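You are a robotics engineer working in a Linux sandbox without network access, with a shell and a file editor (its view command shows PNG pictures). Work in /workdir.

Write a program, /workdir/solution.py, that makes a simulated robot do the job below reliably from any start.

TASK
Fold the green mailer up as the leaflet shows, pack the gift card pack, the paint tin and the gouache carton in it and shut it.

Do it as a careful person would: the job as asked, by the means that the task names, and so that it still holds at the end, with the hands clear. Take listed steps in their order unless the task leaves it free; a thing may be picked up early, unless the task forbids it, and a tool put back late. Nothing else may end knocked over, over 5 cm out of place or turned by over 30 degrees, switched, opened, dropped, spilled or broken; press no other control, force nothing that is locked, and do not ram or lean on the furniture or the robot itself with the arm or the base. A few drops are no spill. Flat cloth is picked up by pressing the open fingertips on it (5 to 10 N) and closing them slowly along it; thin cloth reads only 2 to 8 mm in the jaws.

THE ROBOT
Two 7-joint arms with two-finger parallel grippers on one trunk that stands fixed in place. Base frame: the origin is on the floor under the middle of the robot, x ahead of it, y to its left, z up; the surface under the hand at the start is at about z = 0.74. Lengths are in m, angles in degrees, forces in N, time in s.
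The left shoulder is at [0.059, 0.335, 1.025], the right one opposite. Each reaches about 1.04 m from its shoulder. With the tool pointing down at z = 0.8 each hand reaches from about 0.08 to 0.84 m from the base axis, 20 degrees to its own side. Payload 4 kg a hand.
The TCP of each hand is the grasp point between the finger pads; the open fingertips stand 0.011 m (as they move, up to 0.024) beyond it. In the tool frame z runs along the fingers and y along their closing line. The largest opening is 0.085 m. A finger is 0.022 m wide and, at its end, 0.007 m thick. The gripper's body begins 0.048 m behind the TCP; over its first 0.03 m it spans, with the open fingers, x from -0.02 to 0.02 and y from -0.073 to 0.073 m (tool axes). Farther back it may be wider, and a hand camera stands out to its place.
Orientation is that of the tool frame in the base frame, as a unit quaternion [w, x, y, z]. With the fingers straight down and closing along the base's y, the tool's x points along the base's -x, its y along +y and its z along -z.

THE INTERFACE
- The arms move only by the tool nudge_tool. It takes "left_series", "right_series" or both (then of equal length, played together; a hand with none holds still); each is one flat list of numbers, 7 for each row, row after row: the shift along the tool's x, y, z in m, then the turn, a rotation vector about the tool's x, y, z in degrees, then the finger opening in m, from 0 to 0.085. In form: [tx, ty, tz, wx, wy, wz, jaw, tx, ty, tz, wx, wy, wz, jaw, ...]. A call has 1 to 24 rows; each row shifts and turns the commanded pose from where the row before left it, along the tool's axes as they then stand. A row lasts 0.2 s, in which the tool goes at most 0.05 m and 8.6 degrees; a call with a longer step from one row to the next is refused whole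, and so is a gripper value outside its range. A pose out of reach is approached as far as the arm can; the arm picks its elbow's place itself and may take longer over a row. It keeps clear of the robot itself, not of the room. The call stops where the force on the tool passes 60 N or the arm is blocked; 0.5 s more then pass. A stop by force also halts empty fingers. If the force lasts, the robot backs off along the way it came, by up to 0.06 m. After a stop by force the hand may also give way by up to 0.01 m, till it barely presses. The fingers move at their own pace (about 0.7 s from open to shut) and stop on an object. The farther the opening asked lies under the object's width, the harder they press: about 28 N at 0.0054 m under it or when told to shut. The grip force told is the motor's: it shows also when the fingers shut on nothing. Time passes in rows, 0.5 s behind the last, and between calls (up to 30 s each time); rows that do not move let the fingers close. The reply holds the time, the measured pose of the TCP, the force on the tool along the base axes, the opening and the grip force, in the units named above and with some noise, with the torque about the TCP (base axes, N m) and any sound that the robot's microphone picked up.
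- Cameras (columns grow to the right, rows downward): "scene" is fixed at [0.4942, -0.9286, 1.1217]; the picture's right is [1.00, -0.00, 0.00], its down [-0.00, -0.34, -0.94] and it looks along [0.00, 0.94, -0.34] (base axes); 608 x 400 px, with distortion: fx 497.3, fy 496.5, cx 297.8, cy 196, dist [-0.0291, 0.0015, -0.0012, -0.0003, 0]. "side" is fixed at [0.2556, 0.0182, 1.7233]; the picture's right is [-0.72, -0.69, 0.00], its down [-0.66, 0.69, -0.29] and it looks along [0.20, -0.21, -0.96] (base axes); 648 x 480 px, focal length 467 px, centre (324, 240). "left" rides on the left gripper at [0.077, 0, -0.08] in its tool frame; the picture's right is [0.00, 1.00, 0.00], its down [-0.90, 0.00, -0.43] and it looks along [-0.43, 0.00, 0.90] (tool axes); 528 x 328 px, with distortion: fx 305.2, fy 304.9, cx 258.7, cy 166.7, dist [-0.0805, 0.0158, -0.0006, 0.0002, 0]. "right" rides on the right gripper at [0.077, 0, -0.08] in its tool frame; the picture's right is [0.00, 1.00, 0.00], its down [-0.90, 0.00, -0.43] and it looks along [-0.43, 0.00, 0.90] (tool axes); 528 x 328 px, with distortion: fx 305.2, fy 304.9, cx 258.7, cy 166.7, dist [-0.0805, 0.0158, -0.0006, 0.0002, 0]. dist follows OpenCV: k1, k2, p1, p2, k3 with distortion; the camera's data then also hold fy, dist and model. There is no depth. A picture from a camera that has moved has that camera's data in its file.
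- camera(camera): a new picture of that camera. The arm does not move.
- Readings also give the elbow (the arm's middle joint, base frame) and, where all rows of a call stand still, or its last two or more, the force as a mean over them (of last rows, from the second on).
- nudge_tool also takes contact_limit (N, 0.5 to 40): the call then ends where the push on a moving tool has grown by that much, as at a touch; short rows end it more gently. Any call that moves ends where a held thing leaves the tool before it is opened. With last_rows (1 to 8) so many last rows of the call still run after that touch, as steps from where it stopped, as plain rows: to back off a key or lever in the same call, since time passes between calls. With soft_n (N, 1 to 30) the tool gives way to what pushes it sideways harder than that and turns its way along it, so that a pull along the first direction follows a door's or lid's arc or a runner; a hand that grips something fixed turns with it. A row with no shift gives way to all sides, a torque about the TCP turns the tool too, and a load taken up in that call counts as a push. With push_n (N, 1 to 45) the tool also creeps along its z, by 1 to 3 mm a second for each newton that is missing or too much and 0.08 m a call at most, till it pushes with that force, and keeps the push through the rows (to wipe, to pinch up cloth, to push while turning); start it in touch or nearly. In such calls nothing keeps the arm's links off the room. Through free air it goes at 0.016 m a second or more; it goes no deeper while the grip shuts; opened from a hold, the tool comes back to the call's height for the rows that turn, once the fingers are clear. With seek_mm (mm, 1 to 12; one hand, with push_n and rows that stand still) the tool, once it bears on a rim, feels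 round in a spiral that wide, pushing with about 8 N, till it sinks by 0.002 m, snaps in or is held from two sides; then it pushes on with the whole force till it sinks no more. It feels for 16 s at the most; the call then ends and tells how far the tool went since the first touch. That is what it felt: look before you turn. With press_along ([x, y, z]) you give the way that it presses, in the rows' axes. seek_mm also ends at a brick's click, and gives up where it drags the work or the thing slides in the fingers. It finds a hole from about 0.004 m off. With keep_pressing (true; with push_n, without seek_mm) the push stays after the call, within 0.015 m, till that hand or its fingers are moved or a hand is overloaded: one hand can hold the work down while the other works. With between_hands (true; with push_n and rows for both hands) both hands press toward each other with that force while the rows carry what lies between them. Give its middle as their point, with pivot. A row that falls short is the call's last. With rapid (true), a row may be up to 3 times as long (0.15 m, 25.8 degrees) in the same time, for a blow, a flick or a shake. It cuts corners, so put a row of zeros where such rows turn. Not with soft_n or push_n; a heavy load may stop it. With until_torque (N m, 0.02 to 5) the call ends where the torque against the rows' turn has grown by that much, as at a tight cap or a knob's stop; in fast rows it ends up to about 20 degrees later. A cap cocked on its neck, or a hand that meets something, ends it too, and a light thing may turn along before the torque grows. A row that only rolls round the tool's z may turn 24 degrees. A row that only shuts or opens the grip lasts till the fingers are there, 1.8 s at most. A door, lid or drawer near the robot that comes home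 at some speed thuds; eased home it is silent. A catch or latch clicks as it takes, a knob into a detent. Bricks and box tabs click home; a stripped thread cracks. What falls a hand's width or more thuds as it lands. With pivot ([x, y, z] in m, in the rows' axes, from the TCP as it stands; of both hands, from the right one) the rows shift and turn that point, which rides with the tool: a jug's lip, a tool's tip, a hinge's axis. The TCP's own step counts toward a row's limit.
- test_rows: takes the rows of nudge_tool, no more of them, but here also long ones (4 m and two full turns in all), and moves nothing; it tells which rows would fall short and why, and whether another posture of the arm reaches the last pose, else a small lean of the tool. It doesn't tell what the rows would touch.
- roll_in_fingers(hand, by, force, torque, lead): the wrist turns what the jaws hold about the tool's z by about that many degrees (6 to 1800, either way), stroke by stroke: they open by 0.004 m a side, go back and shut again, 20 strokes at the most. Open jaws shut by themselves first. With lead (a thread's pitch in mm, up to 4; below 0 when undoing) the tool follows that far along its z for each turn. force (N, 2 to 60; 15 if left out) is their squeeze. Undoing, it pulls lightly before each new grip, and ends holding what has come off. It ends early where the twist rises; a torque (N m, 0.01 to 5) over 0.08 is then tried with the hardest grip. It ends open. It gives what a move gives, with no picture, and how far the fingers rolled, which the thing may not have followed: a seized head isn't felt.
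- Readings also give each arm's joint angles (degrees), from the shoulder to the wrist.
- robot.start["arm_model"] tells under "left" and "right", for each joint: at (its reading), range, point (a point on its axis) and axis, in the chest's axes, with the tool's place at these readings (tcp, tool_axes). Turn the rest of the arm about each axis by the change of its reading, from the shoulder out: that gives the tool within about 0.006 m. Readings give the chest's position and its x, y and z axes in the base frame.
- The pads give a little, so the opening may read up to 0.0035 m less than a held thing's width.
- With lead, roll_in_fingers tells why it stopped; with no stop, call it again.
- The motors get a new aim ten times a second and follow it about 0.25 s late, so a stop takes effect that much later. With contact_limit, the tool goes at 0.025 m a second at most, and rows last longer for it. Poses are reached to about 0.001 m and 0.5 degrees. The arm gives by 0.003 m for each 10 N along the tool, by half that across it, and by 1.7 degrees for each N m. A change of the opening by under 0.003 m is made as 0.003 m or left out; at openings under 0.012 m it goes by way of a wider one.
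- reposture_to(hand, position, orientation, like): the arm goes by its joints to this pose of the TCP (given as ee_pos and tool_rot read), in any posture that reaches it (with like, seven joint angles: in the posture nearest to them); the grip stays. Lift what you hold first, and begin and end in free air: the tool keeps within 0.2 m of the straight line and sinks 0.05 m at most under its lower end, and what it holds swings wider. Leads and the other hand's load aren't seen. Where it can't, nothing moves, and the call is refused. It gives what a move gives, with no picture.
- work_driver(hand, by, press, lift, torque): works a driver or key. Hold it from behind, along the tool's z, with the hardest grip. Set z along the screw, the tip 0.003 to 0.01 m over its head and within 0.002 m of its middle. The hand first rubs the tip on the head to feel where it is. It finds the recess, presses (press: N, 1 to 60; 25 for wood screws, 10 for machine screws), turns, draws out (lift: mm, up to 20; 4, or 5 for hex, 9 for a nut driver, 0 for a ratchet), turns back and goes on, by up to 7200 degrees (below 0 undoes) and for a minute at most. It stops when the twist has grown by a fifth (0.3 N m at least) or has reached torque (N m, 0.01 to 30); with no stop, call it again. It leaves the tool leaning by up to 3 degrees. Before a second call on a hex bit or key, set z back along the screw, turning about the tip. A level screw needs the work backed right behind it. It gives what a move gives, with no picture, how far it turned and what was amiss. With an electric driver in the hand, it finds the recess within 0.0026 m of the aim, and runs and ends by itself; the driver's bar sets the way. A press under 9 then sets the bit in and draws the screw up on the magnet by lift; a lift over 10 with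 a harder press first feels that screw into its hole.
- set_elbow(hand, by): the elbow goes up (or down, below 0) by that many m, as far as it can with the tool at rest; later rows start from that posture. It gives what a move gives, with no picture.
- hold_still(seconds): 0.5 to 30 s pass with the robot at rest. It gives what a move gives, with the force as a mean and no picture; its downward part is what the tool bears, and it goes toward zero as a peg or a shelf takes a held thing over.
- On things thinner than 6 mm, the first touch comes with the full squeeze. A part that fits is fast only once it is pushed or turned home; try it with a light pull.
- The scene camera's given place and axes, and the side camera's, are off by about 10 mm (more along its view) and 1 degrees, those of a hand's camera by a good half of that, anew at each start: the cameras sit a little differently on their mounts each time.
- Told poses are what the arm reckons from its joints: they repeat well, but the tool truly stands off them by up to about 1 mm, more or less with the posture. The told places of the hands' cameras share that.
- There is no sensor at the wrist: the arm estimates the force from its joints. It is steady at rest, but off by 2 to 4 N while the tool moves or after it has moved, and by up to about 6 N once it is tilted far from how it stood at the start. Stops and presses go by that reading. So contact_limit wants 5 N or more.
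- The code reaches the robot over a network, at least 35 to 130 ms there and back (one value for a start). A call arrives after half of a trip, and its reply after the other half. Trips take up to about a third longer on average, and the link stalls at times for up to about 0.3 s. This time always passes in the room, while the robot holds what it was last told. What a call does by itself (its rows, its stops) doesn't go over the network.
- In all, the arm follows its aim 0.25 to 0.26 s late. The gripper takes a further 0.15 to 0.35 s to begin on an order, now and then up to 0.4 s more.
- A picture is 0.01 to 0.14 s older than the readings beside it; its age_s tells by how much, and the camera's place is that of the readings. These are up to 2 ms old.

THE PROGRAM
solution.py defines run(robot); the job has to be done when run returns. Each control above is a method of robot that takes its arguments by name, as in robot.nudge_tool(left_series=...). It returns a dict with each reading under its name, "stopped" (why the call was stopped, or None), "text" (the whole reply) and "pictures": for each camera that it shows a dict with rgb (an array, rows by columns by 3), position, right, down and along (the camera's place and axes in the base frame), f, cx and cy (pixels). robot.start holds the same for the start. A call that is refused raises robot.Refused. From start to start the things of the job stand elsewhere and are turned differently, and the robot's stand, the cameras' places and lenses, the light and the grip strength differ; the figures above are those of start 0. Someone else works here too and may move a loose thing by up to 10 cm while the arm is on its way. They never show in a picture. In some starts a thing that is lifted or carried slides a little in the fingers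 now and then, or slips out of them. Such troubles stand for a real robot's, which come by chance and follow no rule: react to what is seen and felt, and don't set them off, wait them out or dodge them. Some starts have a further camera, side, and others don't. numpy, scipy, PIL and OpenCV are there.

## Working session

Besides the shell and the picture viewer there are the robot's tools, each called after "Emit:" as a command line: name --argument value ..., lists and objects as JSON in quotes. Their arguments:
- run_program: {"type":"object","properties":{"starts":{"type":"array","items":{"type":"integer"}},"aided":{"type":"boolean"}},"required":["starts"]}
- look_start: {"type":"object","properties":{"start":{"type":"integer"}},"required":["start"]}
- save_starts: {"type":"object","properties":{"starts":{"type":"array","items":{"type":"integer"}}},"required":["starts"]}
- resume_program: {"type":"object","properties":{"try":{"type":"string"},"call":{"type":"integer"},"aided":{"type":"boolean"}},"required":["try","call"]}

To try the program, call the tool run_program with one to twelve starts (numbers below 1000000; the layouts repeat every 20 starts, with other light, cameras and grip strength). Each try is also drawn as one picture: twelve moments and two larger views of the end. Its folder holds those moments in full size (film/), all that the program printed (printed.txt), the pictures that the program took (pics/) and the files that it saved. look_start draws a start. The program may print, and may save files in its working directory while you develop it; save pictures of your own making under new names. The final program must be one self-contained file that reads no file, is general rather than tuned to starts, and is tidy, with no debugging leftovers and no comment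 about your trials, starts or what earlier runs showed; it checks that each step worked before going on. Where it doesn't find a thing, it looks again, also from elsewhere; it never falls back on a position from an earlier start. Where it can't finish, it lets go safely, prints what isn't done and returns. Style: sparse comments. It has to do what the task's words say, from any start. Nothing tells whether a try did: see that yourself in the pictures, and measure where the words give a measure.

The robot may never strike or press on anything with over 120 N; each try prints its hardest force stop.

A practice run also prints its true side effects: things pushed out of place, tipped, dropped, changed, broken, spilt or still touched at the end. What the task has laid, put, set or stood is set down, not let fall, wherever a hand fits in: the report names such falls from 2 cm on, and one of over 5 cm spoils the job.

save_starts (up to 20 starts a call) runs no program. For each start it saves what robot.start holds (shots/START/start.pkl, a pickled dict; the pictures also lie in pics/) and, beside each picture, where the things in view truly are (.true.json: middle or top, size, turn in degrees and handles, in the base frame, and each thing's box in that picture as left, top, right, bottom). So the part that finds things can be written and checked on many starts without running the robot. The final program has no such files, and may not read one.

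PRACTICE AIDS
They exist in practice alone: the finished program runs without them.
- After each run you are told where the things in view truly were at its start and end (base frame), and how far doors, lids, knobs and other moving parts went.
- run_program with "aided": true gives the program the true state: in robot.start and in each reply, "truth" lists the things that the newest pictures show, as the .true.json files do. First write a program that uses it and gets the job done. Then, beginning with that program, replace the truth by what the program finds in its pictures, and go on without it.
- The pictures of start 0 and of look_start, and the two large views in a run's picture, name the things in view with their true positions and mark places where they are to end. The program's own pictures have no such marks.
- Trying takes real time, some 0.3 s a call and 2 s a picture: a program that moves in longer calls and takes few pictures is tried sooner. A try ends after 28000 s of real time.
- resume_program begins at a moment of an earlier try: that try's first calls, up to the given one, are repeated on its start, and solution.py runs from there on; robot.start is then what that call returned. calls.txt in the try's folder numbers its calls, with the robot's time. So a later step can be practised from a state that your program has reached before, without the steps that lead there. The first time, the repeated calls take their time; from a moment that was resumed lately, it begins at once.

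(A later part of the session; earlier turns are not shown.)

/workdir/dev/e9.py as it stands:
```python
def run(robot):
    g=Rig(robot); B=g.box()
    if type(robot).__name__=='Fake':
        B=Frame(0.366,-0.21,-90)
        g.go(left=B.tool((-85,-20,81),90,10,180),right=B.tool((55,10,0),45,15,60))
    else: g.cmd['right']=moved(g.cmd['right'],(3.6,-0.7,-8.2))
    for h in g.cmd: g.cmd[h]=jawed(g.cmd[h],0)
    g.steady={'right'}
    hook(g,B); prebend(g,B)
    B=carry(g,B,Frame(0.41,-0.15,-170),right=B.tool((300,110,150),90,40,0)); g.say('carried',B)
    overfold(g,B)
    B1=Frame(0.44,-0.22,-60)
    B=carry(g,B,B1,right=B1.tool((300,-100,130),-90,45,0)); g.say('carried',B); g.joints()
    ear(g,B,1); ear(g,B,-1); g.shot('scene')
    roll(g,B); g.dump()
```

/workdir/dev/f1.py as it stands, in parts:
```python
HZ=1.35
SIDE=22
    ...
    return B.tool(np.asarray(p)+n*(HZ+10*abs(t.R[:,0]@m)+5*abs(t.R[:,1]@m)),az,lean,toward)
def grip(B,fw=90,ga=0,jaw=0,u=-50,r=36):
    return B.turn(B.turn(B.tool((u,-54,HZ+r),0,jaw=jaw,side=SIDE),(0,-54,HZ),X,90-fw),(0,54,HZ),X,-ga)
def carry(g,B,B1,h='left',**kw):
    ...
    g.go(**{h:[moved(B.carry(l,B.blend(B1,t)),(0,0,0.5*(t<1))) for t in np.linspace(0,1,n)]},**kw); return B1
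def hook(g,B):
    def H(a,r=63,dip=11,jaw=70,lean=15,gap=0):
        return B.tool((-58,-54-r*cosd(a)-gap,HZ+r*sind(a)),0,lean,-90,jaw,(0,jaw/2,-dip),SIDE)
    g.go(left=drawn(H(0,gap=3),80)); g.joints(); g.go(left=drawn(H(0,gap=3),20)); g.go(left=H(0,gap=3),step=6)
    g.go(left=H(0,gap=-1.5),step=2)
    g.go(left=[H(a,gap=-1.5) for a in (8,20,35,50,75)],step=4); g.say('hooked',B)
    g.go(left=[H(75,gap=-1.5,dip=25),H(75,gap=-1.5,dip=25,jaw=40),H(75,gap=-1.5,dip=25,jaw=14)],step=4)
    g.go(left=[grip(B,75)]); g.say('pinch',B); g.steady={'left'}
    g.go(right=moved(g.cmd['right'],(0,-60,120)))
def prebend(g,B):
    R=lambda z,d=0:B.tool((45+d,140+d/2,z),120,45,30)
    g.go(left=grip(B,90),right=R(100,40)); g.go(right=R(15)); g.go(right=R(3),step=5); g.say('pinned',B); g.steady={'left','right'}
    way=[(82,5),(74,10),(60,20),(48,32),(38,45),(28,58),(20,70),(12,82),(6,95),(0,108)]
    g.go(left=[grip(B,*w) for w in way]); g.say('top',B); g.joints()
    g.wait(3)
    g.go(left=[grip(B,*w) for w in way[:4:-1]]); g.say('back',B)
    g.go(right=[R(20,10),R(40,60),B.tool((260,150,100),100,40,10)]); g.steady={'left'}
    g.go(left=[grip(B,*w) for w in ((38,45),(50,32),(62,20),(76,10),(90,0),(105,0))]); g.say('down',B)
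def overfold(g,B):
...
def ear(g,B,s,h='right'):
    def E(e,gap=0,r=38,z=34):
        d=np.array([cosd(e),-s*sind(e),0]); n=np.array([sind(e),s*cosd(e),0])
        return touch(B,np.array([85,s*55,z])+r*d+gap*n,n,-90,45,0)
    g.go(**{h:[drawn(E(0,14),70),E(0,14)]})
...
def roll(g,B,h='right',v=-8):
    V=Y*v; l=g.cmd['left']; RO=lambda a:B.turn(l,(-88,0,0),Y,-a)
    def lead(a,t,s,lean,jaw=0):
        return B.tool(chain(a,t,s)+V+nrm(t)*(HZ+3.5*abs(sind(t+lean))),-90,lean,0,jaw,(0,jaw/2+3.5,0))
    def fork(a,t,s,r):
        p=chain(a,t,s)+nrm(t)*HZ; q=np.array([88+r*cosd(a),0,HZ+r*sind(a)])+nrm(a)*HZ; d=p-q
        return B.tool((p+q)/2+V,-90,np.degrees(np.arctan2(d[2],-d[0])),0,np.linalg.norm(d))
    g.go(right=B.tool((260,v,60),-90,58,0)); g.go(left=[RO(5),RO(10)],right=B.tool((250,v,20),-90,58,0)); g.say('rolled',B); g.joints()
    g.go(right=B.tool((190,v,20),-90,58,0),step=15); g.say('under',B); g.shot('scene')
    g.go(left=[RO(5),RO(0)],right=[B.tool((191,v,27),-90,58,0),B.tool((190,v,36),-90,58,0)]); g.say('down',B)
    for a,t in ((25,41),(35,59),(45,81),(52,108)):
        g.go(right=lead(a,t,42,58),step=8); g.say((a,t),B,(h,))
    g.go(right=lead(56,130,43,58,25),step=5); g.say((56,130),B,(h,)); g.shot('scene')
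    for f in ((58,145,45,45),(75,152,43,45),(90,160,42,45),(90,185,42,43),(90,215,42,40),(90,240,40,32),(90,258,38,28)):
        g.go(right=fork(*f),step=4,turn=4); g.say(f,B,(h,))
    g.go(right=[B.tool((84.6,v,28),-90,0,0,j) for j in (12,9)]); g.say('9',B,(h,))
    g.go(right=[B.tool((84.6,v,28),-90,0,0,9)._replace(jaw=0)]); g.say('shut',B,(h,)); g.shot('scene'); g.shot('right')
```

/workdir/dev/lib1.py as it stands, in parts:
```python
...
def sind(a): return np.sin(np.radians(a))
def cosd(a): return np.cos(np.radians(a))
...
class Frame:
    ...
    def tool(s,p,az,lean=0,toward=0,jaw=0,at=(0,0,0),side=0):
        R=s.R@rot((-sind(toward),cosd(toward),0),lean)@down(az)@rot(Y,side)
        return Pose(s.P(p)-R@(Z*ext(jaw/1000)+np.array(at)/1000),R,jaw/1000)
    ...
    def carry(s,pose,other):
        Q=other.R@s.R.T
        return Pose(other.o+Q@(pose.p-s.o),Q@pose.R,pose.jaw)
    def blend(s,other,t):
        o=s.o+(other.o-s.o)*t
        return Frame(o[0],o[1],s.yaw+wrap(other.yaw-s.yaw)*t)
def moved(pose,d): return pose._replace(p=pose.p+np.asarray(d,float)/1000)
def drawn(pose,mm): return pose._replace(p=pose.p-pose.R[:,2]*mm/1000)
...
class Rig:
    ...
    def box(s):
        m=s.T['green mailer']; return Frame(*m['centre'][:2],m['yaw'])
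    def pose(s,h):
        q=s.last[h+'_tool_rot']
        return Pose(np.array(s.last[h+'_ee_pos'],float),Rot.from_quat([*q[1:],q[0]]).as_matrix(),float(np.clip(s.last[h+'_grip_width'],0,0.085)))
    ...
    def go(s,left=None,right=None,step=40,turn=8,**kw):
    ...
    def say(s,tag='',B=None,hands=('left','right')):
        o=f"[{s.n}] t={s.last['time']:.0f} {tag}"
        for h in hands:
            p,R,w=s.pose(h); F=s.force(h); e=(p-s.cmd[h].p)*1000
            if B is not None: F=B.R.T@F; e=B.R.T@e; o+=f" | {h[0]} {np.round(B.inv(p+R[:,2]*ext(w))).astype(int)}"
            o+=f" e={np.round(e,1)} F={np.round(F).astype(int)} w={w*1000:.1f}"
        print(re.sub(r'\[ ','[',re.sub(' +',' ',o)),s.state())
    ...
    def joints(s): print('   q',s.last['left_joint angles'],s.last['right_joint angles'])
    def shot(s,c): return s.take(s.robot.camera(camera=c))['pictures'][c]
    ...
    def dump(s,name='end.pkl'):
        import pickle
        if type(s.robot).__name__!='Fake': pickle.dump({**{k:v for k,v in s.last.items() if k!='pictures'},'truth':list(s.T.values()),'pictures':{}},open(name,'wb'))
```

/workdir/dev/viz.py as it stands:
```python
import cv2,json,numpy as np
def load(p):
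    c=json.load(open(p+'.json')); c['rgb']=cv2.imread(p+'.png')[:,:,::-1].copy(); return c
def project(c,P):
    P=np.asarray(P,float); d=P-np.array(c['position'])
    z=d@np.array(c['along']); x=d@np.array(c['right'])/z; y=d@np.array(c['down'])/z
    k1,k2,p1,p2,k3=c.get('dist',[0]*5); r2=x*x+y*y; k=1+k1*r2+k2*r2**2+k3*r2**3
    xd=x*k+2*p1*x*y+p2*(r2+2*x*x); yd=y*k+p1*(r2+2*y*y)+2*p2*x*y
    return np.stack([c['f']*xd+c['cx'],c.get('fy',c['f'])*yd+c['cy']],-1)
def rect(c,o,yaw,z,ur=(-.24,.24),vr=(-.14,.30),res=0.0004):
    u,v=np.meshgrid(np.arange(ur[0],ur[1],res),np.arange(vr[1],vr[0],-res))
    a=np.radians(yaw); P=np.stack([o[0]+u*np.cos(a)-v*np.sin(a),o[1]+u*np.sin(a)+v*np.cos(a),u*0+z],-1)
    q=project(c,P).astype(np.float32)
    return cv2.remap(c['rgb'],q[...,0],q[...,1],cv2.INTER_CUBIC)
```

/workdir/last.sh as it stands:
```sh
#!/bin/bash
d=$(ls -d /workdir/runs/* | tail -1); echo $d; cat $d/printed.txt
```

```bash
cd /workdir && python3 - <<'EOF'
s=open('dev/f1.py').read()
s=s.replace("SIDE=22","SIDE=0")
s=s.replace("B.tool((u,-54,HZ+r),0,jaw=jaw,side=SIDE)","B.tool((u,-54,HZ+r),180,jaw=jaw,side=SIDE)")
s=s.replace("(-58,-54-r*cosd(a)-gap,HZ+r*sind(a)),0,lean,-90,jaw,(0,jaw/2,-dip)","(-50,-54-r*cosd(a)-gap,HZ+r*sind(a)),180,lean,-90,jaw,(0,-jaw/2,-dip)")
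s=s.replace(",n,-90,45,0)",",n,90,45,0)").replace(",-90,lean,0,jaw,(0,jaw/2+3.5,0))",",90,lean,0,jaw,(0,-jaw/2-3.5,0))").replace("+V,-90,np","+V,90,np").replace("),-90,58,0)","),90,58,0)").replace("28),-90,0,0","28),90,0,0")
s=s.replace("v=-8","v=-12").replace("(6,95),(0,108)","(4,93),(-4,103)")
open('dev/f1.py','w').write(s)
s=open('dev/e9.py').read()
s=s.replace("Frame(0.44,-0.22,-60)","Frame(0.42,-0.21,-90)").replace("(300,-100,130),-90,45,0","(280,0,130),90,45,0").replace("Frame(0.41,-0.15,-170)","Frame(0.42,-0.15,-175)")
open('dev/e9.py','w').write(s)
EOF
cat dev/lib1.py dev/f1.py dev/e9.py > solution.py && python3 dev/dry.py shots/4/start.pkl; python3 -c "
import pickle
s=pickle.load(open('shots/4/start.pkl','rb'))
for h in ('left','right'):
    print([(j['at'],j['range']) for j in s['arm_model'][h]['joints']] if isinstance(s['arm_model'][h],dict) and 'joints' in s['arm_model'][h] else s['arm_model'][h])
"
```

```text
dry ok 60 calls 113 s
{'at': [-23.18, 24.9, -51.11, 85.37, 19.52, 79.06, 150.97], 'range': [[-175.0, 175.0], [-126.0, 126.0], [-175.0, 175.0], [2.0, 145.0], [-175.0, 175.0], [-117.0, 117.0], [-175.0, 175.0]], 'point': [[0.06, 0.33, -0.1284], [0.0579, 0.3349, 0.0], [0.1368, 0.3757, 0.1908], [0.2157, 0.4051, 0.3837], [0.392, 0.3004, 0.3462], [0.4829, 0.2498, 0.326], [0.4827, 0.2497, 0.1585]], 'axis': [[0.0, 0.0, -1.0], [-0.3937, 0.9192, 0.0], [0.3871, 0.1658, 0.907], [0.4018, 0.8551, -0.3278], [0.8584, -0.4763, -0.1903], [0.4853, 0.8744, 0.0003], [-0.0003, 0.0005, -1.0]], 'slides': [False, False, False, False, False, False, False], 'tcp': [0.4827, 0.2497, 0.0165], 'tool_axes': [[-1.0, 0.0, 0.0003], [0.0, 1.0, 0.0005], [-0.0003, 0.0005, -1.0]]}
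{'at': [-0.07, 31.05, -36.83, 74.37, 18.2, 80.35, 144.35], 'range': [[-175.0, 175.0], [-126.0, 126.0], [-175.0, 175.0], [2.0, 145.0], [-175.0, 175.0], [-117.0, 117.0], [-175.0, 175.0]], 'point': [[0.06, -0.33, -0.1284], [0.06, -0.3354, 0.0], [0.1685, -0.3419, 0.1802], [0.2738, -0.3369, 0.3624], [0.4372, -0.2117, 0.3296], [0.5219, -0.1505, 0.312], [0.5218, -0.1501, 0.1445]], 'axis': [[0.0, 0.0, 1.0], [0.0012, 1.0, 0.0], [-0.5158, 0.0006, -0.8567], [-0.5126, 0.801, 0.3092], [-0.8, -0.5763, 0.1668], [-0.5844, 0.8115, 0.0013], [0.0, -0.0016, 1.0]], 'slides': [False, False, False, False, False, False, False], 'tcp': [0.5218, -0.1498, 0.0025], 'tool_axes': [[-1.0, -0.0019, 0.0], [-0.0019, 1.0, 0.0016], [0.0, 0.0016, -1.0]]}DRY 3 hook 127 g.go(left=drawn(H(0,gap=3),80)); g.joints(); g.go(left=drawn {'left q7': 180.634}
DRY 4 hook 127 g.go(left=drawn(H(0,gap=3),80)); g.joints(); g.go(left=drawn {'left q7': 182.936}
DRY 5 hook 127 g.go(left=drawn(H(0,gap=3),80)); g.joints(); g.go(left=drawn {'left q7': 183.835}
DRY 6 hook 128 g.go(left=H(0,gap=-1.5),step=2) {'left q7': 183.645}
DRY 7 hook 129 g.go(left=[H(a,gap=-1.5) for a in (8,20,35,50,75)],step=4);  {'left q7': 183.0}
DRY 8 hook 130 g.go(left=[H(75,gap=-1.5,dip=25),H(75,gap=-1.5,dip=25,jaw=40 {'left q7': 177.006}
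DRY 9 hook 131 g.go(left=[grip(B,75)]); g.say('pinch',B); g.steady={'left'} {'left q7': 178.236}
DRY 10 hook 132 g.go(right=moved(g.cmd['right'],(0,-60,120))) {'left q7': 178.236}
DRY 11 prebend 135 g.go(left=grip(B,90),right=R(100,40)); g.go(right=R(15)); g. {'left q7': 176.122}
DRY 14 prebend 137 g.go(left=[grip(B,*w) for w in way]); g.say('top',B); g.join {'left q7': 166.432}
```

```bash
cd /workdir && python3 - <<'EOF'
s=open('dev/f1.py').read()
s=s.replace("B.tool((u,-54,HZ+r),180,jaw=jaw,side=SIDE)","B.tool((u,-54,HZ+r),0,jaw=jaw,side=SIDE)").replace("u=-50,r=36","u=-62,r=36")
s=s.replace("(-50,-54-r*cosd(a)-gap,HZ+r*sind(a)),180,lean,-90,jaw,(0,-jaw/2,-dip)","(-62,-54-r*cosd(a)-gap,HZ+r*sind(a)),0,lean,-90,jaw,(0,jaw/2,-dip)")
s=s.replace("v=-12","v=-6")
open('dev/f1.py','w').write(s)
EOF
cat dev/lib1.py dev/f1.py dev/e9.py > solution.py && python3 dev/dry.py shots/4/start.pkl
```

```text
dry ok 60 calls 113 sDRY 56 roll 180 g.go(right=fork(*f),step=4,turn=4); g.say(f,B,(h,)) {'hands 16-9': 0.012}
DRY 57 roll 180 g.go(right=fork(*f),step=4,turn=4); g.say(f,B,(h,)) {'hands 19-13': 0.01}
DRY 58 roll 180 g.go(right=fork(*f),step=4,turn=4); g.say(f,B,(h,)) {'hands 19-13': 0.01}
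```

Emit:
resume_program --try "021_start4" --call 8 --aided true

```text
start 4: the program ran to its end; ended at 132 s after 63 calls; force stops 0; side effects: none; picture: runs/024_start4/film.png
truly, at the start (base frame, m): green mailer middle [0.453, -0.18, 0.741], turned -98.0 degrees; gift card pack middle [0.484, 0.228, 0.752], turned -92.0 degrees; green mailer inside top [0.457, -0.181, 0.743], turned -98.0 degrees; paint tin middle [0.394, 0.227, 0.752], turned -87.0 degrees; gouache carton middle [0.567, 0.228, 0.753], turned -88.0 degrees; green mailer back wall middle [0.538, -0.192, 0.741], turned to -0.0 degrees (shut 90.0, open 0.0); green mailer left back ear middle [0.551, -0.084, 0.741], turned to 0.0 degrees (shut 90.0, open 0.0); goods tray middle [0.479, 0.228, 0.745], turned -90.0 degrees; green mailer left outer wall middle [0.469, -0.061, 0.741], turned to -0.0 degrees (shut 90.0, open 0.0); green mailer lid middle [0.621, -0.203, 0.741], turned to -0.0 degrees (shut 90.0, open 0.0); green mailer left lid wing middle [0.635, -0.104, 0.741], turned to 0.0 degrees (shut 90.0, open 0.0); green mailer left wall top middle [0.474, -0.027, 0.741], turned to 0.0 degrees (shut 90.0, open 0.0); green mailer right back ear middle [0.522, -0.299, 0.741], turned to 0.0 degrees (shut 90.0, open 0.0); green mailer front wall middle [0.369, -0.169, 0.741], turned to 0.0 degrees (shut 90.0, open 0.0); green mailer left inner wall middle [0.479, 0.007, 0.741], turned to 0.0 degrees (shut 90.0, open 0.0); green mailer left front ear middle [0.385, -0.061, 0.741], turned to -0.0 degrees (shut 90.0, open 0.0)
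truly, at the end (base frame, m): green mailer middle [0.367, -0.212, 0.742], turned -92.0 degrees; gift card pack middle [0.484, 0.228, 0.752], turned -92.0 degrees; green mailer inside top [0.371, -0.212, 0.743], turned -92.0 degrees; paint tin middle [0.394, 0.227, 0.752], turned -87.0 degrees; gouache carton middle [0.567, 0.228, 0.753], turned -88.0 degrees; green mailer right back ear middle [0.446, -0.324, 0.742], turned to 0.0 degrees (shut 90.0, open 0.0); green mailer right outer wall middle [0.362, -0.332, 0.742], turned to 0.0 degrees (shut 90.0, open 0.0); green mailer left outer wall middle [0.372, -0.092, 0.742], turned to 0.0 degrees (shut 90.0, open 0.0); green mailer right wall top middle [0.36, -0.366, 0.742], turned to 0.0 degrees (shut 90.0, open 0.0); green mailer back wall middle [0.452, -0.215, 0.742], turned to -0.0 degrees (shut 90.0, open 0.0); green mailer left wall top middle [0.373, -0.057, 0.742], turned to 0.0 degrees (shut 90.0, open 0.0); green mailer left front ear middle [0.287, -0.1, 0.742], turned to 0.0 degrees (shut 90.0, open 0.0); green mailer left back ear middle [0.455, -0.107, 0.742], turned to 0.1 degrees (shut 90.0, open 0.0); green mailer front wall middle [0.282, -0.208, 0.742], turned to 0.0 degrees (shut 90.0, open 0.0); green mailer right inner wall middle [0.359, -0.401, 0.742], turned to -0.0 degrees (shut 90.0, open 0.0); green mailer right lid wing middle [0.532, -0.319, 0.742], turned to 0.0 degrees (shut 90.0, open 0.0)
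truly, parts that move: green mailer back wall turns from 90 (shut) to 0 (open) degrees: -0 at the start, -0 to -0 on the way, -0 at the end; green mailer left back ear turns from 90 (shut) to 0 (open) degrees: 0 at the start, 0 to 0.1 on the way, 0.1 at the end; green mailer left outer wall turns from 90 (shut) to 0 (open) degrees: -0 at the start, -0 to 0.1 on the way, 0 at the end; green mailer lid turns from 90 (shut) to 0 (open) degrees: -0 at the start, -0 to -0 on the way, 0 at the end; green mailer left lid wing turns from 90 (shut) to 0 (open) degrees: 0 at the start, 0 to 0 on the way, 0 at the end; green mailer left wall top turns from 90 (shut) to 0 (open) degrees: 0 at the start, 0 to 0 on the way, 0 at the end; green mailer right back ear turns from 90 (shut) to 0 (open) degrees: 0 at the start, 0 to 0 on the way, 0 at the end; green mailer front wall turns from 90 (shut) to 0 (open) degrees: 0 at the start, 0 to 0.1 on the way, 0 at the end
32] e=[-1.1 -7.9 -1.9] F=[0 2 -2] w=0.0 [0.367, -0.212, 0.742] -92 0 
[37] t=100 125 | r [71 -26 32] e=[-0.3 -7.7 -2.1] F=[0 0 -1] w=0.0 [0.367, -0.212, 0.742] -92 0 
[38] t=101 140 | r [63 -30 33] e=[-0.3 -7.8 -1.1] F=[0 -1 -1] w=0.0 [0.367, -0.212, 0.742] -92 0 
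[39] t=104 dwelt | r [63 -30 33] e=[-0.2 -7.8 -1.3] F=[0 -1 -2] w=0.0 [0.367, -0.212, 0.742] -92 0 
[40] t=106 rest | r [151 -25 81] e=[0.1 -6.2 -2.2] F=[-1 1 -1] w=0.0 [0.367, -0.212, 0.742] -92 0 
[43] t=109 rolled | l [-68 -53 39] e=[0.5 1.2 -2. ] F=[1 0 1] w=0.0 | r [249 -13 17] e=[-0.6 -6.3 -3.1] F=[1 0 0] w=0.0 [0.367, -0.212, 0.742] -92 0 
   q [39.9, 46.3, -22.6, 90.2, 17.0, 38.4, 22.2] [-53.3, 65.4, -6.3, 83.9, -28.5, 81.2, 66.0]
[44] t=112 under | l [-68 -53 40] e=[0.5 0.9 -1. ] F=[1 0 0] w=0.0 | r [190 -13 17] e=[0.2 -7. -2.9] F=[0 0 -1] w=0.0 [0.367, -0.212, 0.742] -92 0 
[46] t=112 down | l [-61 -53 37] e=[0.6 1.2 -0.2] F=[2 -1 0] w=0.0 | r [190 -13 34] e=[-0. -7. -2.3] F=[-2 0 -1] w=0.0 [0.367, -0.212, 0.742] -92 0 
[47] t=114 (25, 41) | r [188 -13 50] e=[-0.1 -6.8 -2.9] F=[-3 1 -1] w=0.0 [0.367, -0.212, 0.742] -92 0 
[48] t=115 (35, 59) | r [171 -13 71] e=[-0.7 -6.9 -2.6] F=[-1 0 0] w=0.0 [0.367, -0.212, 0.742] -92 0 
[49] t=116 (45, 81) | r [147 -12 88] e=[-0.4 -6.1 -2.6] F=[-1 1 -1] w=0.0 [0.367, -0.212, 0.742] -92 0 
[50] t=118 (52, 108) | r [119 -13 93] e=[-0.3 -6.8 -2.3] F=[-2 1 -1] w=0.0 [0.367, -0.212, 0.742] -92 0 
[51] t=119 (56, 130) | r [105 -13 79] e=[-0.6 -7. -2.5] F=[0 0 0] w=24.8 [0.367, -0.212, 0.742] -92 0 
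[53] t=121 (58, 145, 45, 45) | r [98 -13 61] e=[-0.6 -7.3 -2.5] F=[-1 1 0] w=58.0 [0.367, -0.212, 0.742] -92 0 
[54] t=123 (75, 152, 43, 45) | r [82 -14 64] e=[-0.1 -7.5 -3.1] F=[-1 1 -2] w=58.0 [0.367, -0.212, 0.742] -92 0 
[55] t=124 (90, 160, 42, 45) | r [66 -14 64] e=[-0.8 -7.4 -2.2] F=[-1 0 0] w=58.0 [0.367, -0.212, 0.742] -92 0 
[56] t=126 (90, 185, 42, 43) | r [65 -13 53] e=[-0.5 -7. -2.1] F=[-1 0 0] w=52.9 [0.367, -0.212, 0.742] -92 0 
[57] t=128 (90, 215, 42, 40) | r [67 -14 41] e=[-0.8 -7.3 -1.8] F=[0 -1 0] w=42.8 [0.367, -0.212, 0.742] -92 0 
[58] t=129 (90, 240, 40, 32) | r [74 -13 31] e=[-0.7 -7. -1.5] F=[1 0 0] w=28.8 [0.367, -0.212, 0.742] -92 0 
[59] t=130 (90, 258, 38, 28) | r [79 -13 26] e=[-1.3 -7.1 -2.9] F=[-1 -1 0] w=16.8 [0.367, -0.212, 0.742] -92 0 
[60] t=131 9 | r [83 -14 26] e=[-1.4 -7.3 -2.3] F=[-1 1 0] w=9.9 [0.367, -0.212, 0.742] -92 0 
[61] t=132 shut | r [83 -14 26] e=[-1.4 -7.3 -2.3] F=[-1 1 0] w=0.0 [0.367, -0.212, 0.742] -92 0
```

```bash
cd /workdir && ./last.sh | cut -c1-230
```

```text
/workdir/runs/024_start4
   q [70.6, 40.1, -8.7, 94.0, 28.5, 46.8, -7.0] [10.8, 37.7, 10.5, 120.2, -23.1, 37.5, -25.9]
[5] t=29 hooked | l [-62 -31 60] e=[0.3 1.2 -0.5] F=[1 1 0] w=70.4 | r [56 -2 5] e=[-1.3 -3.2 8.3] F=[0 5 19] w=0.0 [0.369, -0.209, 0.741] -92 0 
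[7] t=34 pinch | l [-62 -62 35] e=[-0. 1. -1.1] F=[1 0 -1] w=0.0 | r [56 -2 5] e=[-1.3 -3.3 8.3] F=[0 5 19] w=0.0 [0.369, -0.209, 0.741] -92 0 
[11] t=41 pinned | l [-61 -53 37] e=[0.9 0.7 -0.8] F=[1 0 0] w=0.0 | r [43 132 6] e=[-1.6 -8. 3.3] F=[1 -2 8] w=0.0 [0.366, -0.211, 0.742] -92 0 
[12] t=43 top | l [-63 85 142] e=[-0.6 1. -0.4] F=[1 -1 1] w=0.0 | r [43 132 6] e=[-1.6 -8. 3.3] F=[1 -2 9] w=0.0 [0.366, -0.211, 0.742] -92 0 
   q [39.6, 56.7, -22.4, 44.9, 11.3, 86.5, 35.3] [-19.1, 63.2, -11.4, 77.4, -23.2, 74.1, 54.5]
[14] t=48 back | l [-61 -6 128] e=[0.8 0. -0.5] F=[0 0 0] w=0.0 | r [43 132 6] e=[-1.6 -7.9 3.3] F=[1 -2 9] w=0.0 [0.366, -0.211, 0.742] -92 0 
[16] t=53 down | l [-61 -44 35] e=[1. 0.2 -1.2] F=[0 0 1] w=0.0 | r [258 144 97] e=[-2.1 -5.4 -2.7] F=[-1 0 -1] w=0.0 [0.367, -0.212, 0.742] -92 0 
[17] t=57 carried | l [-62 -45 35] e=[-0.5 -0.1 -0.7] F=[1 1 0] w=0.0 | r [-19 362 147] e=[5.2 -1.2 -2.7] F=[1 -1 -2] w=0.0 [0.367, -0.212, 0.742] -92 0 
   q [39.8, 67.9, -33.6, 46.2, 37.5, 87.3, 109.3] [-40.7, 60.6, -13.1, 101.4, -37.3, 66.0, 65.5]
[19] t=64 148 | r [9 12 27] e=[8.3 -1.9 -1. ] F=[0 0 -1] w=0.0 [0.367, -0.212, 0.742] -92 0 
[20] t=65 155 | r [9 9 22] e=[8.4 -1.8 -1.2] F=[0 -1 0] w=0.0 [0.367, -0.212, 0.742] -92 0 
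[21] t=66 162 | r [8 7 17] e=[8.1 -1.5 -1.2] F=[-1 0 -1] w=0.0 [0.367, -0.212, 0.742] -92 0 
[23] t=72 dwelt | l [-63 -65 35] e=[-0.6 -0. -0.8] F=[-1 1 0] w=0.0 | r [8 7 17] e=[8.2 -1.5 -1.1] F=[-1 0 -1] w=0.0 [0.367, -0.212, 0.742] -92 0 
[24] t=75 rest | l [-63 -65 35] e=[-0.7 -0. -0.7] F=[-1 1 -1] w=0.0 | r [8 81 38] e=[7.7 -1.5 -1.8] F=[0 -1 0] w=0.0 [0.367, -0.212, 0.742] -92 0 
[25] t=78 end | l [-63 -54 37] e=[-0.6 -0.3 -0.7] F=[0 0 1] w=0.0 | r [66 278 138] e=[5.3 -1.6 -2.5] F=[0 -1 -1] w=0.0 [0.367, -0.212, 0.742] -92 0 
[26] t=82 carried | l [-62 -53 36] e=[0.1 0.9 -1. ] F=[1 0 0] w=0.0 | r [279 -6 127] e=[-0.5 -5.6 -2.8] F=[-2 0 -1] w=0.0 [0.367, -0.212, 0.742] -92 0 
   q [46.9, 51.1, -19.3, 77.4, 18.1, 54.7, 19.7] [-50.2, 46.4, -3.7, 86.5, -26.1, 84.1, 58.2]
[28] t=85 45 | r [119 29 32] e=[-0.8 -7. -2.1] F=[0 0 -2] w=0.0 [0.367, -0.212, 0.742] -92 0 
[29] t=87 90 | r [89 9 32] e=[-0.9 -7.4 -1.6] F=[1 1 0] w=0.0 [0.367, -0.212, 0.742] -92 0 
[30] t=88 125 | r [70 10 32] e=[-1.3 -7.5 -2. ] F=[-1 1 0] w=0.0 [0.367, -0.212, 0.742] -92 0 
[31] t=88 140 | r [61 14 33] e=[-1.6 -7.4 -1.5] F=[-1 -1 0] w=0.0 [0.367, -0.212, 0.742] -92 0 
[32] t=92 dwelt | r [62 14 33] e=[-1.3 -7.3 -1.4] F=[-1 -1 0] w=0.0 [0.367, -0.212, 0.742] -92 0 
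[33] t=94 rest | r [151 12 81] e=[-0.4 -6.5 -2.4] F=[0 0 -1] w=0.0 [0.367, -0.212, 0.742] -92 0 
[35] t=98 45 | r [119 -43 33] e=[-0.8 -6.9 -1.4] F=[-1 0 -1] w=0.0 [0.367, -0.212, 0.742] -92 0 
[36] t=99 90 | r [89 -25 32] e=[-1.1 -7.9 -1.9] F=[0 2 -2] w=0.0 [0.367, -0.212, 0.742] -92 0 
[37] t=100 125 | r [71 -26 32] e=[-0.3 -7.7 -2.1] F=[0 0 -1] w=0.0 [0.367, -0.212, 0.742] -92 0 
[38] t=101 140 | r [63 -30 33] e=[-0.3 -7.8 -1.1] F=[0 -1 -1] w=0.0 [0.367, -0.212, 0.742] -92 0 
[39] t=104 dwelt | r [63 -30 33] e=[-0.2 -7.8 -1.3] F=[0 -1 -2] w=0.0 [0.367, -0.212, 0.742] -92 0 
[40] t=106 rest | r [151 -25 81] e=[0.1 -6.2 -2.2] F=[-1 1 -1] w=0.0 [0.367, -0.212, 0.742] -92 0 
[43] t=109 rolled | l [-68 -53 39] e=[0.5 1.2 -2. ] F=[1 0 1] w=0.0 | r [249 -13 17] e=[-0.6 -6.3 -3.1] F=[1 0 0] w=0.0 [0.367, -0.212, 0.742] -92 0 
   q [39.9, 46.3, -22.6, 90.2, 17.0, 38.4, 22.2] [-53.3, 65.4, -6.3, 83.9, -28.5, 81.2, 66.0]
[44] t=112 under | l [-68 -53 40] e=[0.5 0.9 -1. ] F=[1 0 0] w=0.0 | r [190 -13 17] e=[0.2 -7. -2.9] F=[0 0 -1] w=0.0 [0.367, -0.212, 0.742] -92 0 
[46] t=112 down | l [-61 -53 37] e=[0.6 1.2 -0.2] F=[2 -1 0] w=0.0 | r [190 -13 34] e=[-0. -7. -2.3] F=[-2 0 -1] w=0.0 [0.367, -0.212, 0.742] -92 0 
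[47] t=114 (25, 41) | r [188 -13 50] e=[-0.1 -6.8 -2.9] F=[-3 1 -1] w=0.0 [0.367, -0.212, 0.742] -92 0 
[48] t=115 (35, 59) | r [171 -13 71] e=[-0.7 -6.9 -2.6] F=[-1 0 0] w=0.0 [0.367, -0.212, 0.742] -92 0 
[49] t=116 (45, 81) | r [147 -12 88] e=[-0.4 -6.1 -2.6] F=[-1 1 -1] w=0.0 [0.367, -0.212, 0.742] -92 0 
[50] t=118 (52, 108) | r [119 -13 93] e=[-0.3 -6.8 -2.3] F=[-2 1 -1] w=0.0 [0.367, -0.212, 0.742] -92 0 
[51] t=119 (56, 130) | r [105 -13 79] e=[-0.6 -7. -2.5] F=[0 0 0] w=24.8 [0.367, -0.212, 0.742] -92 0 
[53] t=121 (58, 145, 45, 45) | r [98 -13 61] e=[-0.6 -7.3 -2.5] F=[-1 1 0] w=58.0 [0.367, -0.212, 0.742] -92 0 
[54] t=123 (75, 152, 43, 45) | r [82 -14 64] e=[-0.1 -7.5 -3.1] F=[-1 1 -2] w=58.0 [0.367, -0.212, 0.742] -92 0 
[55] t=124 (90, 160, 42, 45) | r [66 -14 64] e=[-0.8 -7.4 -2.2] F=[-1 0 0] w=58.0 [0.367, -0.212, 0.742] -92 0 
[56] t=126 (90, 185, 42, 43) | r [65 -13 53] e=[-0.5 -7. -2.1] F=[-1 0 0] w=52.9 [0.367, -0.212, 0.742] -92 0 
[57] t=128 (90, 215, 42, 40) | r [67 -14 41] e=[-0.8 -7.3 -1.8] F=[0 -1 0] w=42.8 [0.367, -0.212, 0.742] -92 0 
[58] t=129 (90, 240, 40, 32) | r [74 -13 31] e=[-0.7 -7. -1.5] F=[1 0 0] w=28.8 [0.367, -0.212, 0.742] -92 0 
[59] t=130 (90, 258, 38, 28) | r [79 -13 26] e=[-1.3 -7.1 -2.9] F=[-1 -1 0] w=16.8 [0.367, -0.212, 0.742] -92 0 
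[60] t=131 9 | r [83 -14 26] e=[-1.4 -7.3 -2.3] F=[-1 1 0] w=9.9 [0.367, -0.212, 0.742] -92 0 
[61] t=132 shut | r [83 -14 26] e=[-1.4 -7.3 -2.3] F=[-1 1 0] w=0.0 [0.367, -0.212, 0.742] -92 0 
```

```bash
cd /workdir && python3 - <<'EOF'
import sys; sys.path.insert(0,'dev')
from viz import *
ims=[]
for s in (0,4,7,11,13,18):
    try: c=load(f'shots/{s}/pics/000_side')
    except Exception: continue
    im=rect(c,(0,0),-90,0.74,ur=(-0.8,1.0),vr=(0,1.1),res=0.003)
    for y in (-0.2,-0.4,-0.6,-0.8): cv2.line(im,(int((0.8-y)/0.003),0),(int((0.8-y)/0.003),8),(255,0,0),1)
    ims.append(im)
while len(ims)%2: ims.append(ims[0]*0)
cv2.imwrite('v/a.png',np.vstack([np.hstack(ims[i:i+2]) for i in range(0,len(ims),2)])[:,:,::-1])
EOF
```

```text
(no output)
```

View /workdir/v/a.png

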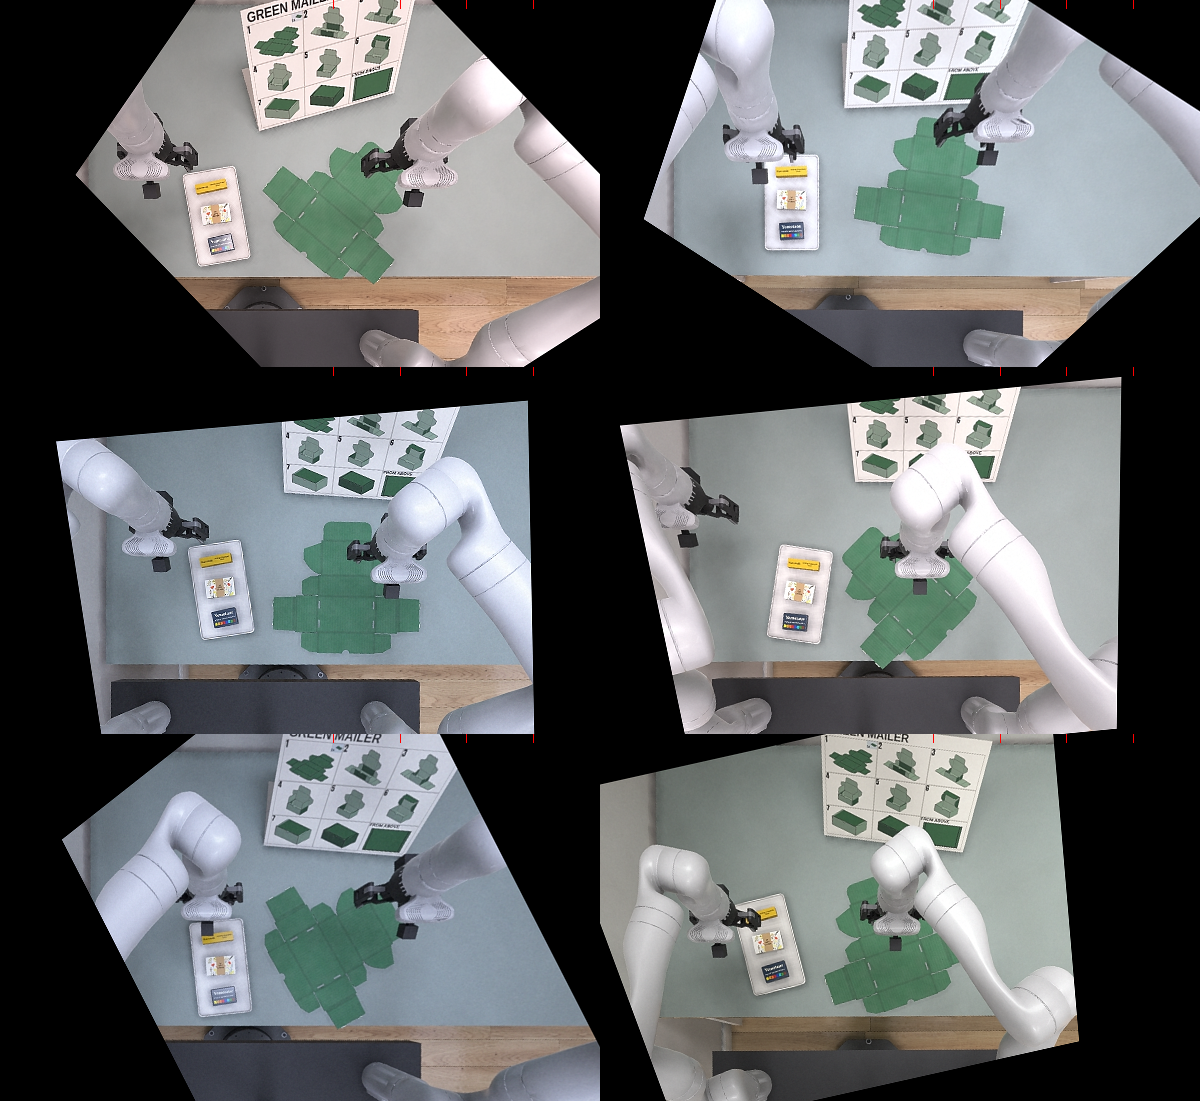

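```bash
cd /workdir && python3 - <<'EOF'
s=open('dev/f1.py').read()
a=s.index('def hook'); b=s.index('def prebend')
s=s[:a]+'''def drag(g,B,G):
    L=lambda F,z:F.tool((-85,0,z),90,10,180); R=lambda F,z:F.tool((55,10,z),45,15,60)
    g.go(left=L(B,120),right=R(B,120)); g.go(left=L(B,15),right=R(B,15))
    g.go(left=L(B,0.5),right=R(B,0.5),step=5); g.say('down',B)
    for k in range(1 if type(g.robot).__name__=='Fake' else 3):
        B=g.box(); way=[B.blend(G,t) for t in np.linspace(0,1,9 if k==0 else 2)]
        l,r=g.cmd['left'],g.cmd['right']
        g.go(left=[B.carry(l,F) for F in way],right=[B.carry(r,F) for F in way],step=12)
    g.go(left=moved(g.cmd['left'],(0,0,80)),right=moved(g.cmd['right'],(0,0,40))); g.say('up',G)
    return G if type(g.robot).__name__=='Fake' else g.box()
def hook(g,B):
    def H(a,r=63,dip=11,jaw=70,lean=15,gap=0):
        return B.tool((-62,-54-r*cosd(a)-gap,HZ+r*sind(a)),0,lean,-90,jaw,(0,jaw/2,-dip),SIDE)
    R=lambda z:B.tool((-55,42,z),135,35,45)
    g.go(left=drawn(H(0,gap=5),80)); g.go(left=drawn(H(0,gap=5),20),right=R(20)); g.go(left=H(0,gap=5),right=R(-1),step=6); g.steady={'right'}
    g.go(left=H(0,gap=-3),step=2); g.say('preload',B)
    g.go(left=[H(a,gap=p) for a,p in ((8,-3),(20,-2.5),(35,-2),(50,-1.5),(75,-1.5))],step=4); g.say('hooked',B)
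    g.go(left=[H(75,gap=-1.5,dip=25),H(75,gap=-1.5,dip=25,jaw=40),H(75,gap=-1.5,dip=25,jaw=14)],step=4)
    g.go(left=[grip(B,75)]); g.say('pinch',B); g.steady={'left'}
    g.go(right=drawn(g.cmd['right'],100))
    return type(g.robot).__name__=='Fake' or g.pose('left').jaw>0.0015
'''+s[b:]
open('dev/f1.py','w').write(s)
EOF
cat > dev/e9.py <<'EOF'
def run(robot):
    g=Rig(robot); B=drag(g,g.box(),Frame(0.366,-0.21,-90))
    if not hook(g,B): return
    prebend(g,B)
    B=carry(g,B,Frame(0.42,-0.15,-175),right=B.tool((300,110,150),90,40,0)); g.say('carried',B)
    overfold(g,B)
    B1=Frame(0.42,-0.21,-90)
    B=carry(g,B,B1,right=B1.tool((280,0,130),90,45,0)); g.say('carried',B); g.joints()
    ear(g,B,1); ear(g,B,-1); g.shot('scene')
    roll(g,B); g.dump()
EOF
cat dev/lib1.py dev/f1.py dev/e9.py > solution.py && python3 dev/dry.py shots/4/start.pkl
```

```text
dry ok 64 calls 120 sDRY 60 roll 192 g.go(right=fork(*f),step=4,turn=4); g.say(f,B,(h,)) {'hands 16-9': 0.012}
DRY 61 roll 192 g.go(right=fork(*f),step=4,turn=4); g.say(f,B,(h,)) {'hands 19-13': 0.01}
DRY 62 roll 192 g.go(right=fork(*f),step=4,turn=4); g.say(f,B,(h,)) {'hands 19-13': 0.01}
```

Emit:
run_program --starts '[4]' --aided true

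```text
start 4: the program ran to its end; ended at 130 s after 71 calls; force stops 0; side effects: mailer front is still touched; picture: runs/025_start4/film.png
truly, at the start (base frame, m): green mailer middle [0.453, -0.18, 0.741], turned -98.0 degrees; gift card pack middle [0.484, 0.228, 0.752], turned -92.0 degrees; green mailer inside top [0.457, -0.181, 0.743], turned -98.0 degrees; paint tin middle [0.394, 0.227, 0.752], turned -87.0 degrees; gouache carton middle [0.567, 0.228, 0.753], turned -88.0 degrees; green mailer back wall middle [0.538, -0.192, 0.741], turned to -0.0 degrees (shut 90.0, open 0.0); green mailer left back ear middle [0.551, -0.084, 0.741], turned to 0.0 degrees (shut 90.0, open 0.0); goods tray middle [0.479, 0.228, 0.745], turned -90.0 degrees; green mailer left outer wall middle [0.469, -0.061, 0.741], turned to -0.0 degrees (shut 90.0, open 0.0); green mailer lid middle [0.621, -0.203, 0.741], turned to -0.0 degrees (shut 90.0, open 0.0); green mailer left lid wing middle [0.635, -0.104, 0.741], turned to 0.0 degrees (shut 90.0, open 0.0); green mailer left wall top middle [0.474, -0.027, 0.741], turned to 0.0 degrees (shut 90.0, open 0.0); green mailer right back ear middle [0.522, -0.299, 0.741], turned to 0.0 degrees (shut 90.0, open 0.0); green mailer front wall middle [0.369, -0.169, 0.741], turned to 0.0 degrees (shut 90.0, open 0.0); green mailer left inner wall middle [0.479, 0.007, 0.741], turned to 0.0 degrees (shut 90.0, open 0.0); green mailer left front ear middle [0.385, -0.061, 0.741], turned to -0.0 degrees (shut 90.0, open 0.0)
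truly, at the end (base frame, m): green mailer middle [0.42, -0.177, 0.747], turned -90.0 degrees; gift card pack middle [0.484, 0.228, 0.752], turned -92.0 degrees; green mailer inside top [0.424, -0.177, 0.748], turned -90.0 degrees; paint tin middle [0.394, 0.227, 0.752], turned -87.0 degrees; gouache carton middle [0.567, 0.228, 0.753], turned -88.0 degrees; green mailer front wall middle [0.365, -0.178, 0.78], turned to 87.3 degrees (shut 90.0, open 0.0); green mailer right outer wall middle [0.419, -0.297, 0.744], turned to 1.8 degrees (shut 90.0, open 0.0); green mailer right front ear middle [0.365, -0.287, 0.776], turned to 0.0 degrees (shut 90.0, open 0.0); green mailer right wall top middle [0.419, -0.332, 0.744], turned to 1.0 degrees (shut 90.0, open 0.0); green mailer right back ear middle [0.479, -0.287, 0.77], turned to 1.2 degrees (shut 90.0, open 0.0); green mailer left front ear middle [0.366, -0.07, 0.782], turned to 0.0 degrees (shut 90.0, open 0.0); green mailer right inner wall middle [0.42, -0.366, 0.745], turned to 0.9 degrees (shut 90.0, open 0.0); green mailer right lid wing middle [0.515, -0.281, 0.847], turned to 0.4 degrees (shut 90.0, open 0.0); green mailer left outer wall middle [0.42, -0.057, 0.751], turned to 0.7 degrees (shut 90.0, open 0.0); green mailer back wall middle [0.48, -0.178, 0.775], turned to 80.0 degrees (shut 90.0, open 0.0); green mailer left back ear middle [0.485, -0.07, 0.776], turned to -12.1 degrees (shut 90.0, open 0.0)
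truly, parts that move: green mailer back wall turns from 90 (shut) to 0 (open) degrees: -0 at the start, -0 to 148.7 on the way, 80 at the end; green mailer left back ear turns from 90 (shut) to 0 (open) degrees: 0 at the start, -28.8 to 0.1 on the way, -12.1 at the end; green mailer left outer wall turns from 90 (shut) to 0 (open) degrees: -0 at the start, -0 to 2.8 on the way, 0.7 at the end; green mailer lid turns from 90 (shut) to 0 (open) degrees: -0 at the start, -42.1 to 6.8 on the way, -19.9 at the end; green mailer left lid wing turns from 90 (shut) to 0 (open) degrees: 0 at the start, 0 to 0.1 on the way, 0.1 at the end; green mailer left wall top turns from 90 (shut) to 0 (open) degrees: 0 at the start, 0 to 4.3 on the way, 1.1 at the end; green mailer right back ear turns from 90 (shut) to 0 (open) degrees: 0 at the start, -28.8 to 11 on the way, 1.2 at the end; green mailer front wall turns from 90 (shut) to 0 (open) degrees: 0 at the start, 0 to 104.3 on the way, 87.3 at the end
.7, -23.4, 78.3, 61.1]
[52] t=109 under | l [-70 -54 42] e=[-0.6 0. 1.2] F=[1 0 3] w=2.8 | r [191 -8 18] e=[1.2 -1.7 -1.4] F=[0 0 0] w=0.0 [0.42, -0.175, 0.759] -91 8 bw=81 fw=90 lbe=-12 low=3 lwt=4 l=-20 riw=1 row=-1 rwt=1
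[54] t=110 down | l [-62 -54 37] e=[-0. -0.2 0.2] F=[0 0 1] w=2.8 | r [192 -8 35] e=[1.6 -1.6 -0.9] F=[0 -1 -1] w=0.0 [0.419, -0.178, 0.746] -90 3 bw=80 fw=87 lbe=-12 lwt=1 rbe=1 riw=1 row=2 rwt=1
[55] t=112 (25, 41) | r [189 -7 51] e=[1.7 -1.3 -1.4] F=[0 2 -3] w=0.0 [0.419, -0.177, 0.746] -90 3 bw=80 fw=88 lbe=-12 lwt=1 rbe=1 riw=1 row=2 rwt=1
[56] t=113 (35, 59) | r [173 -7 72] e=[0.8 -1.1 -1.4] F=[-1 0 -1] w=0.0 [0.419, -0.177, 0.747] -90 3 bw=80 fw=87 lbe=-12 lwt=1 rbe=1 riw=1 row=2 rwt=1
[57] t=114 (45, 81) | r [148 -7 88] e=[0.5 -1.2 -1.8] F=[0 -1 -2] w=0.0 [0.419, -0.177, 0.747] -90 3 bw=80 fw=87 lbe=-12 rbe=1 riw=1 row=2 rwt=1
[58] t=116 (52, 108) | r [119 -7 94] e=[0.1 -1.2 -1. ] F=[-3 1 -2] w=0.0 [0.419, -0.177, 0.747] -90 3 bw=80 fw=87 lbe=-12 rbe=1 riw=1 row=2 rwt=1
[59] t=117 (56, 130) | r [106 -7 80] e=[0.8 -1.1 -1. ] F=[-2 1 -1] w=24.8 [0.419, -0.177, 0.747] -90 3 bw=80 fw=87 lbe=-12 rbe=1 riw=1 row=2 rwt=1
[61] t=119 (58, 145, 45, 45) | r [100 -7 62] e=[0.8 -0.9 -1.8] F=[0 0 -2] w=58.0 [0.42, -0.177, 0.747] -90 3 bw=80 fw=87 lbe=-12 rbe=1 riw=1 row=2 rwt=1
[62] t=121 (75, 152, 43, 45) | r [83 -7 66] e=[0.5 -1.2 -1.1] F=[-2 0 -2] w=58.0 [0.419, -0.177, 0.747] -90 3 bw=80 fw=87 lbe=-12 rbe=1 riw=1 row=2 rwt=1
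[63] t=122 (90, 160, 42, 45) | r [68 -7 65] e=[1.1 -0.8 -1.1] F=[-1 0 -2] w=58.0 [0.419, -0.177, 0.747] -90 3 bw=80 fw=87 lbe=-12 rbe=1 riw=1 row=2 rwt=1
[64] t=124 (90, 185, 42, 43) | r [65 -7 54] e=[0.4 -0.7 -1.4] F=[-2 1 -1] w=52.9 [0.42, -0.177, 0.747] -90 3 bw=80 fw=87 lbe=-12 rbe=1 riw=1 row=2 rwt=1
[65] t=126 (90, 215, 42, 40) | r [69 -6 42] e=[1.1 -0.2 -1.5] F=[-1 1 0] w=42.8 [0.42, -0.177, 0.747] -90 3 bw=80 fw=87 lbe=-12 rbe=1 riw=1 row=2 rwt=1
[66] t=127 (90, 240, 40, 32) | r [76 -6 31] e=[0.8 -0.2 -1.5] F=[0 0 0] w=28.8 [0.42, -0.177, 0.747] -90 3 bw=80 fw=87 lbe=-12 rbe=1 riw=1 row=2 rwt=1
[67] t=128 (90, 258, 38, 28) | r [81 -7 27] e=[0.6 -0.6 -1.4] F=[0 -1 1] w=16.8 [0.42, -0.177, 0.747] -90 3 bw=80 fw=87 lbe=-12 rbe=1 riw=1 row=2 rwt=1
[68] t=129 9 | r [85 -7 26] e=[0.8 -0.8 -2. ] F=[0 0 0] w=9.9 [0.42, -0.177, 0.747] -90 3 bw=80 fw=87 lbe=-12 rbe=1 riw=1 row=2 rwt=1
[69] t=130 shut | r [85 -7 26] e=[0.7 -0.8 -1.9] F=[0 0 0] w=0.0 [0.42, -0.177, 0.747] -90 3 bw=80 fw=87 lbe=-12 rbe=1 riw=1 row=2 rwt=1
```

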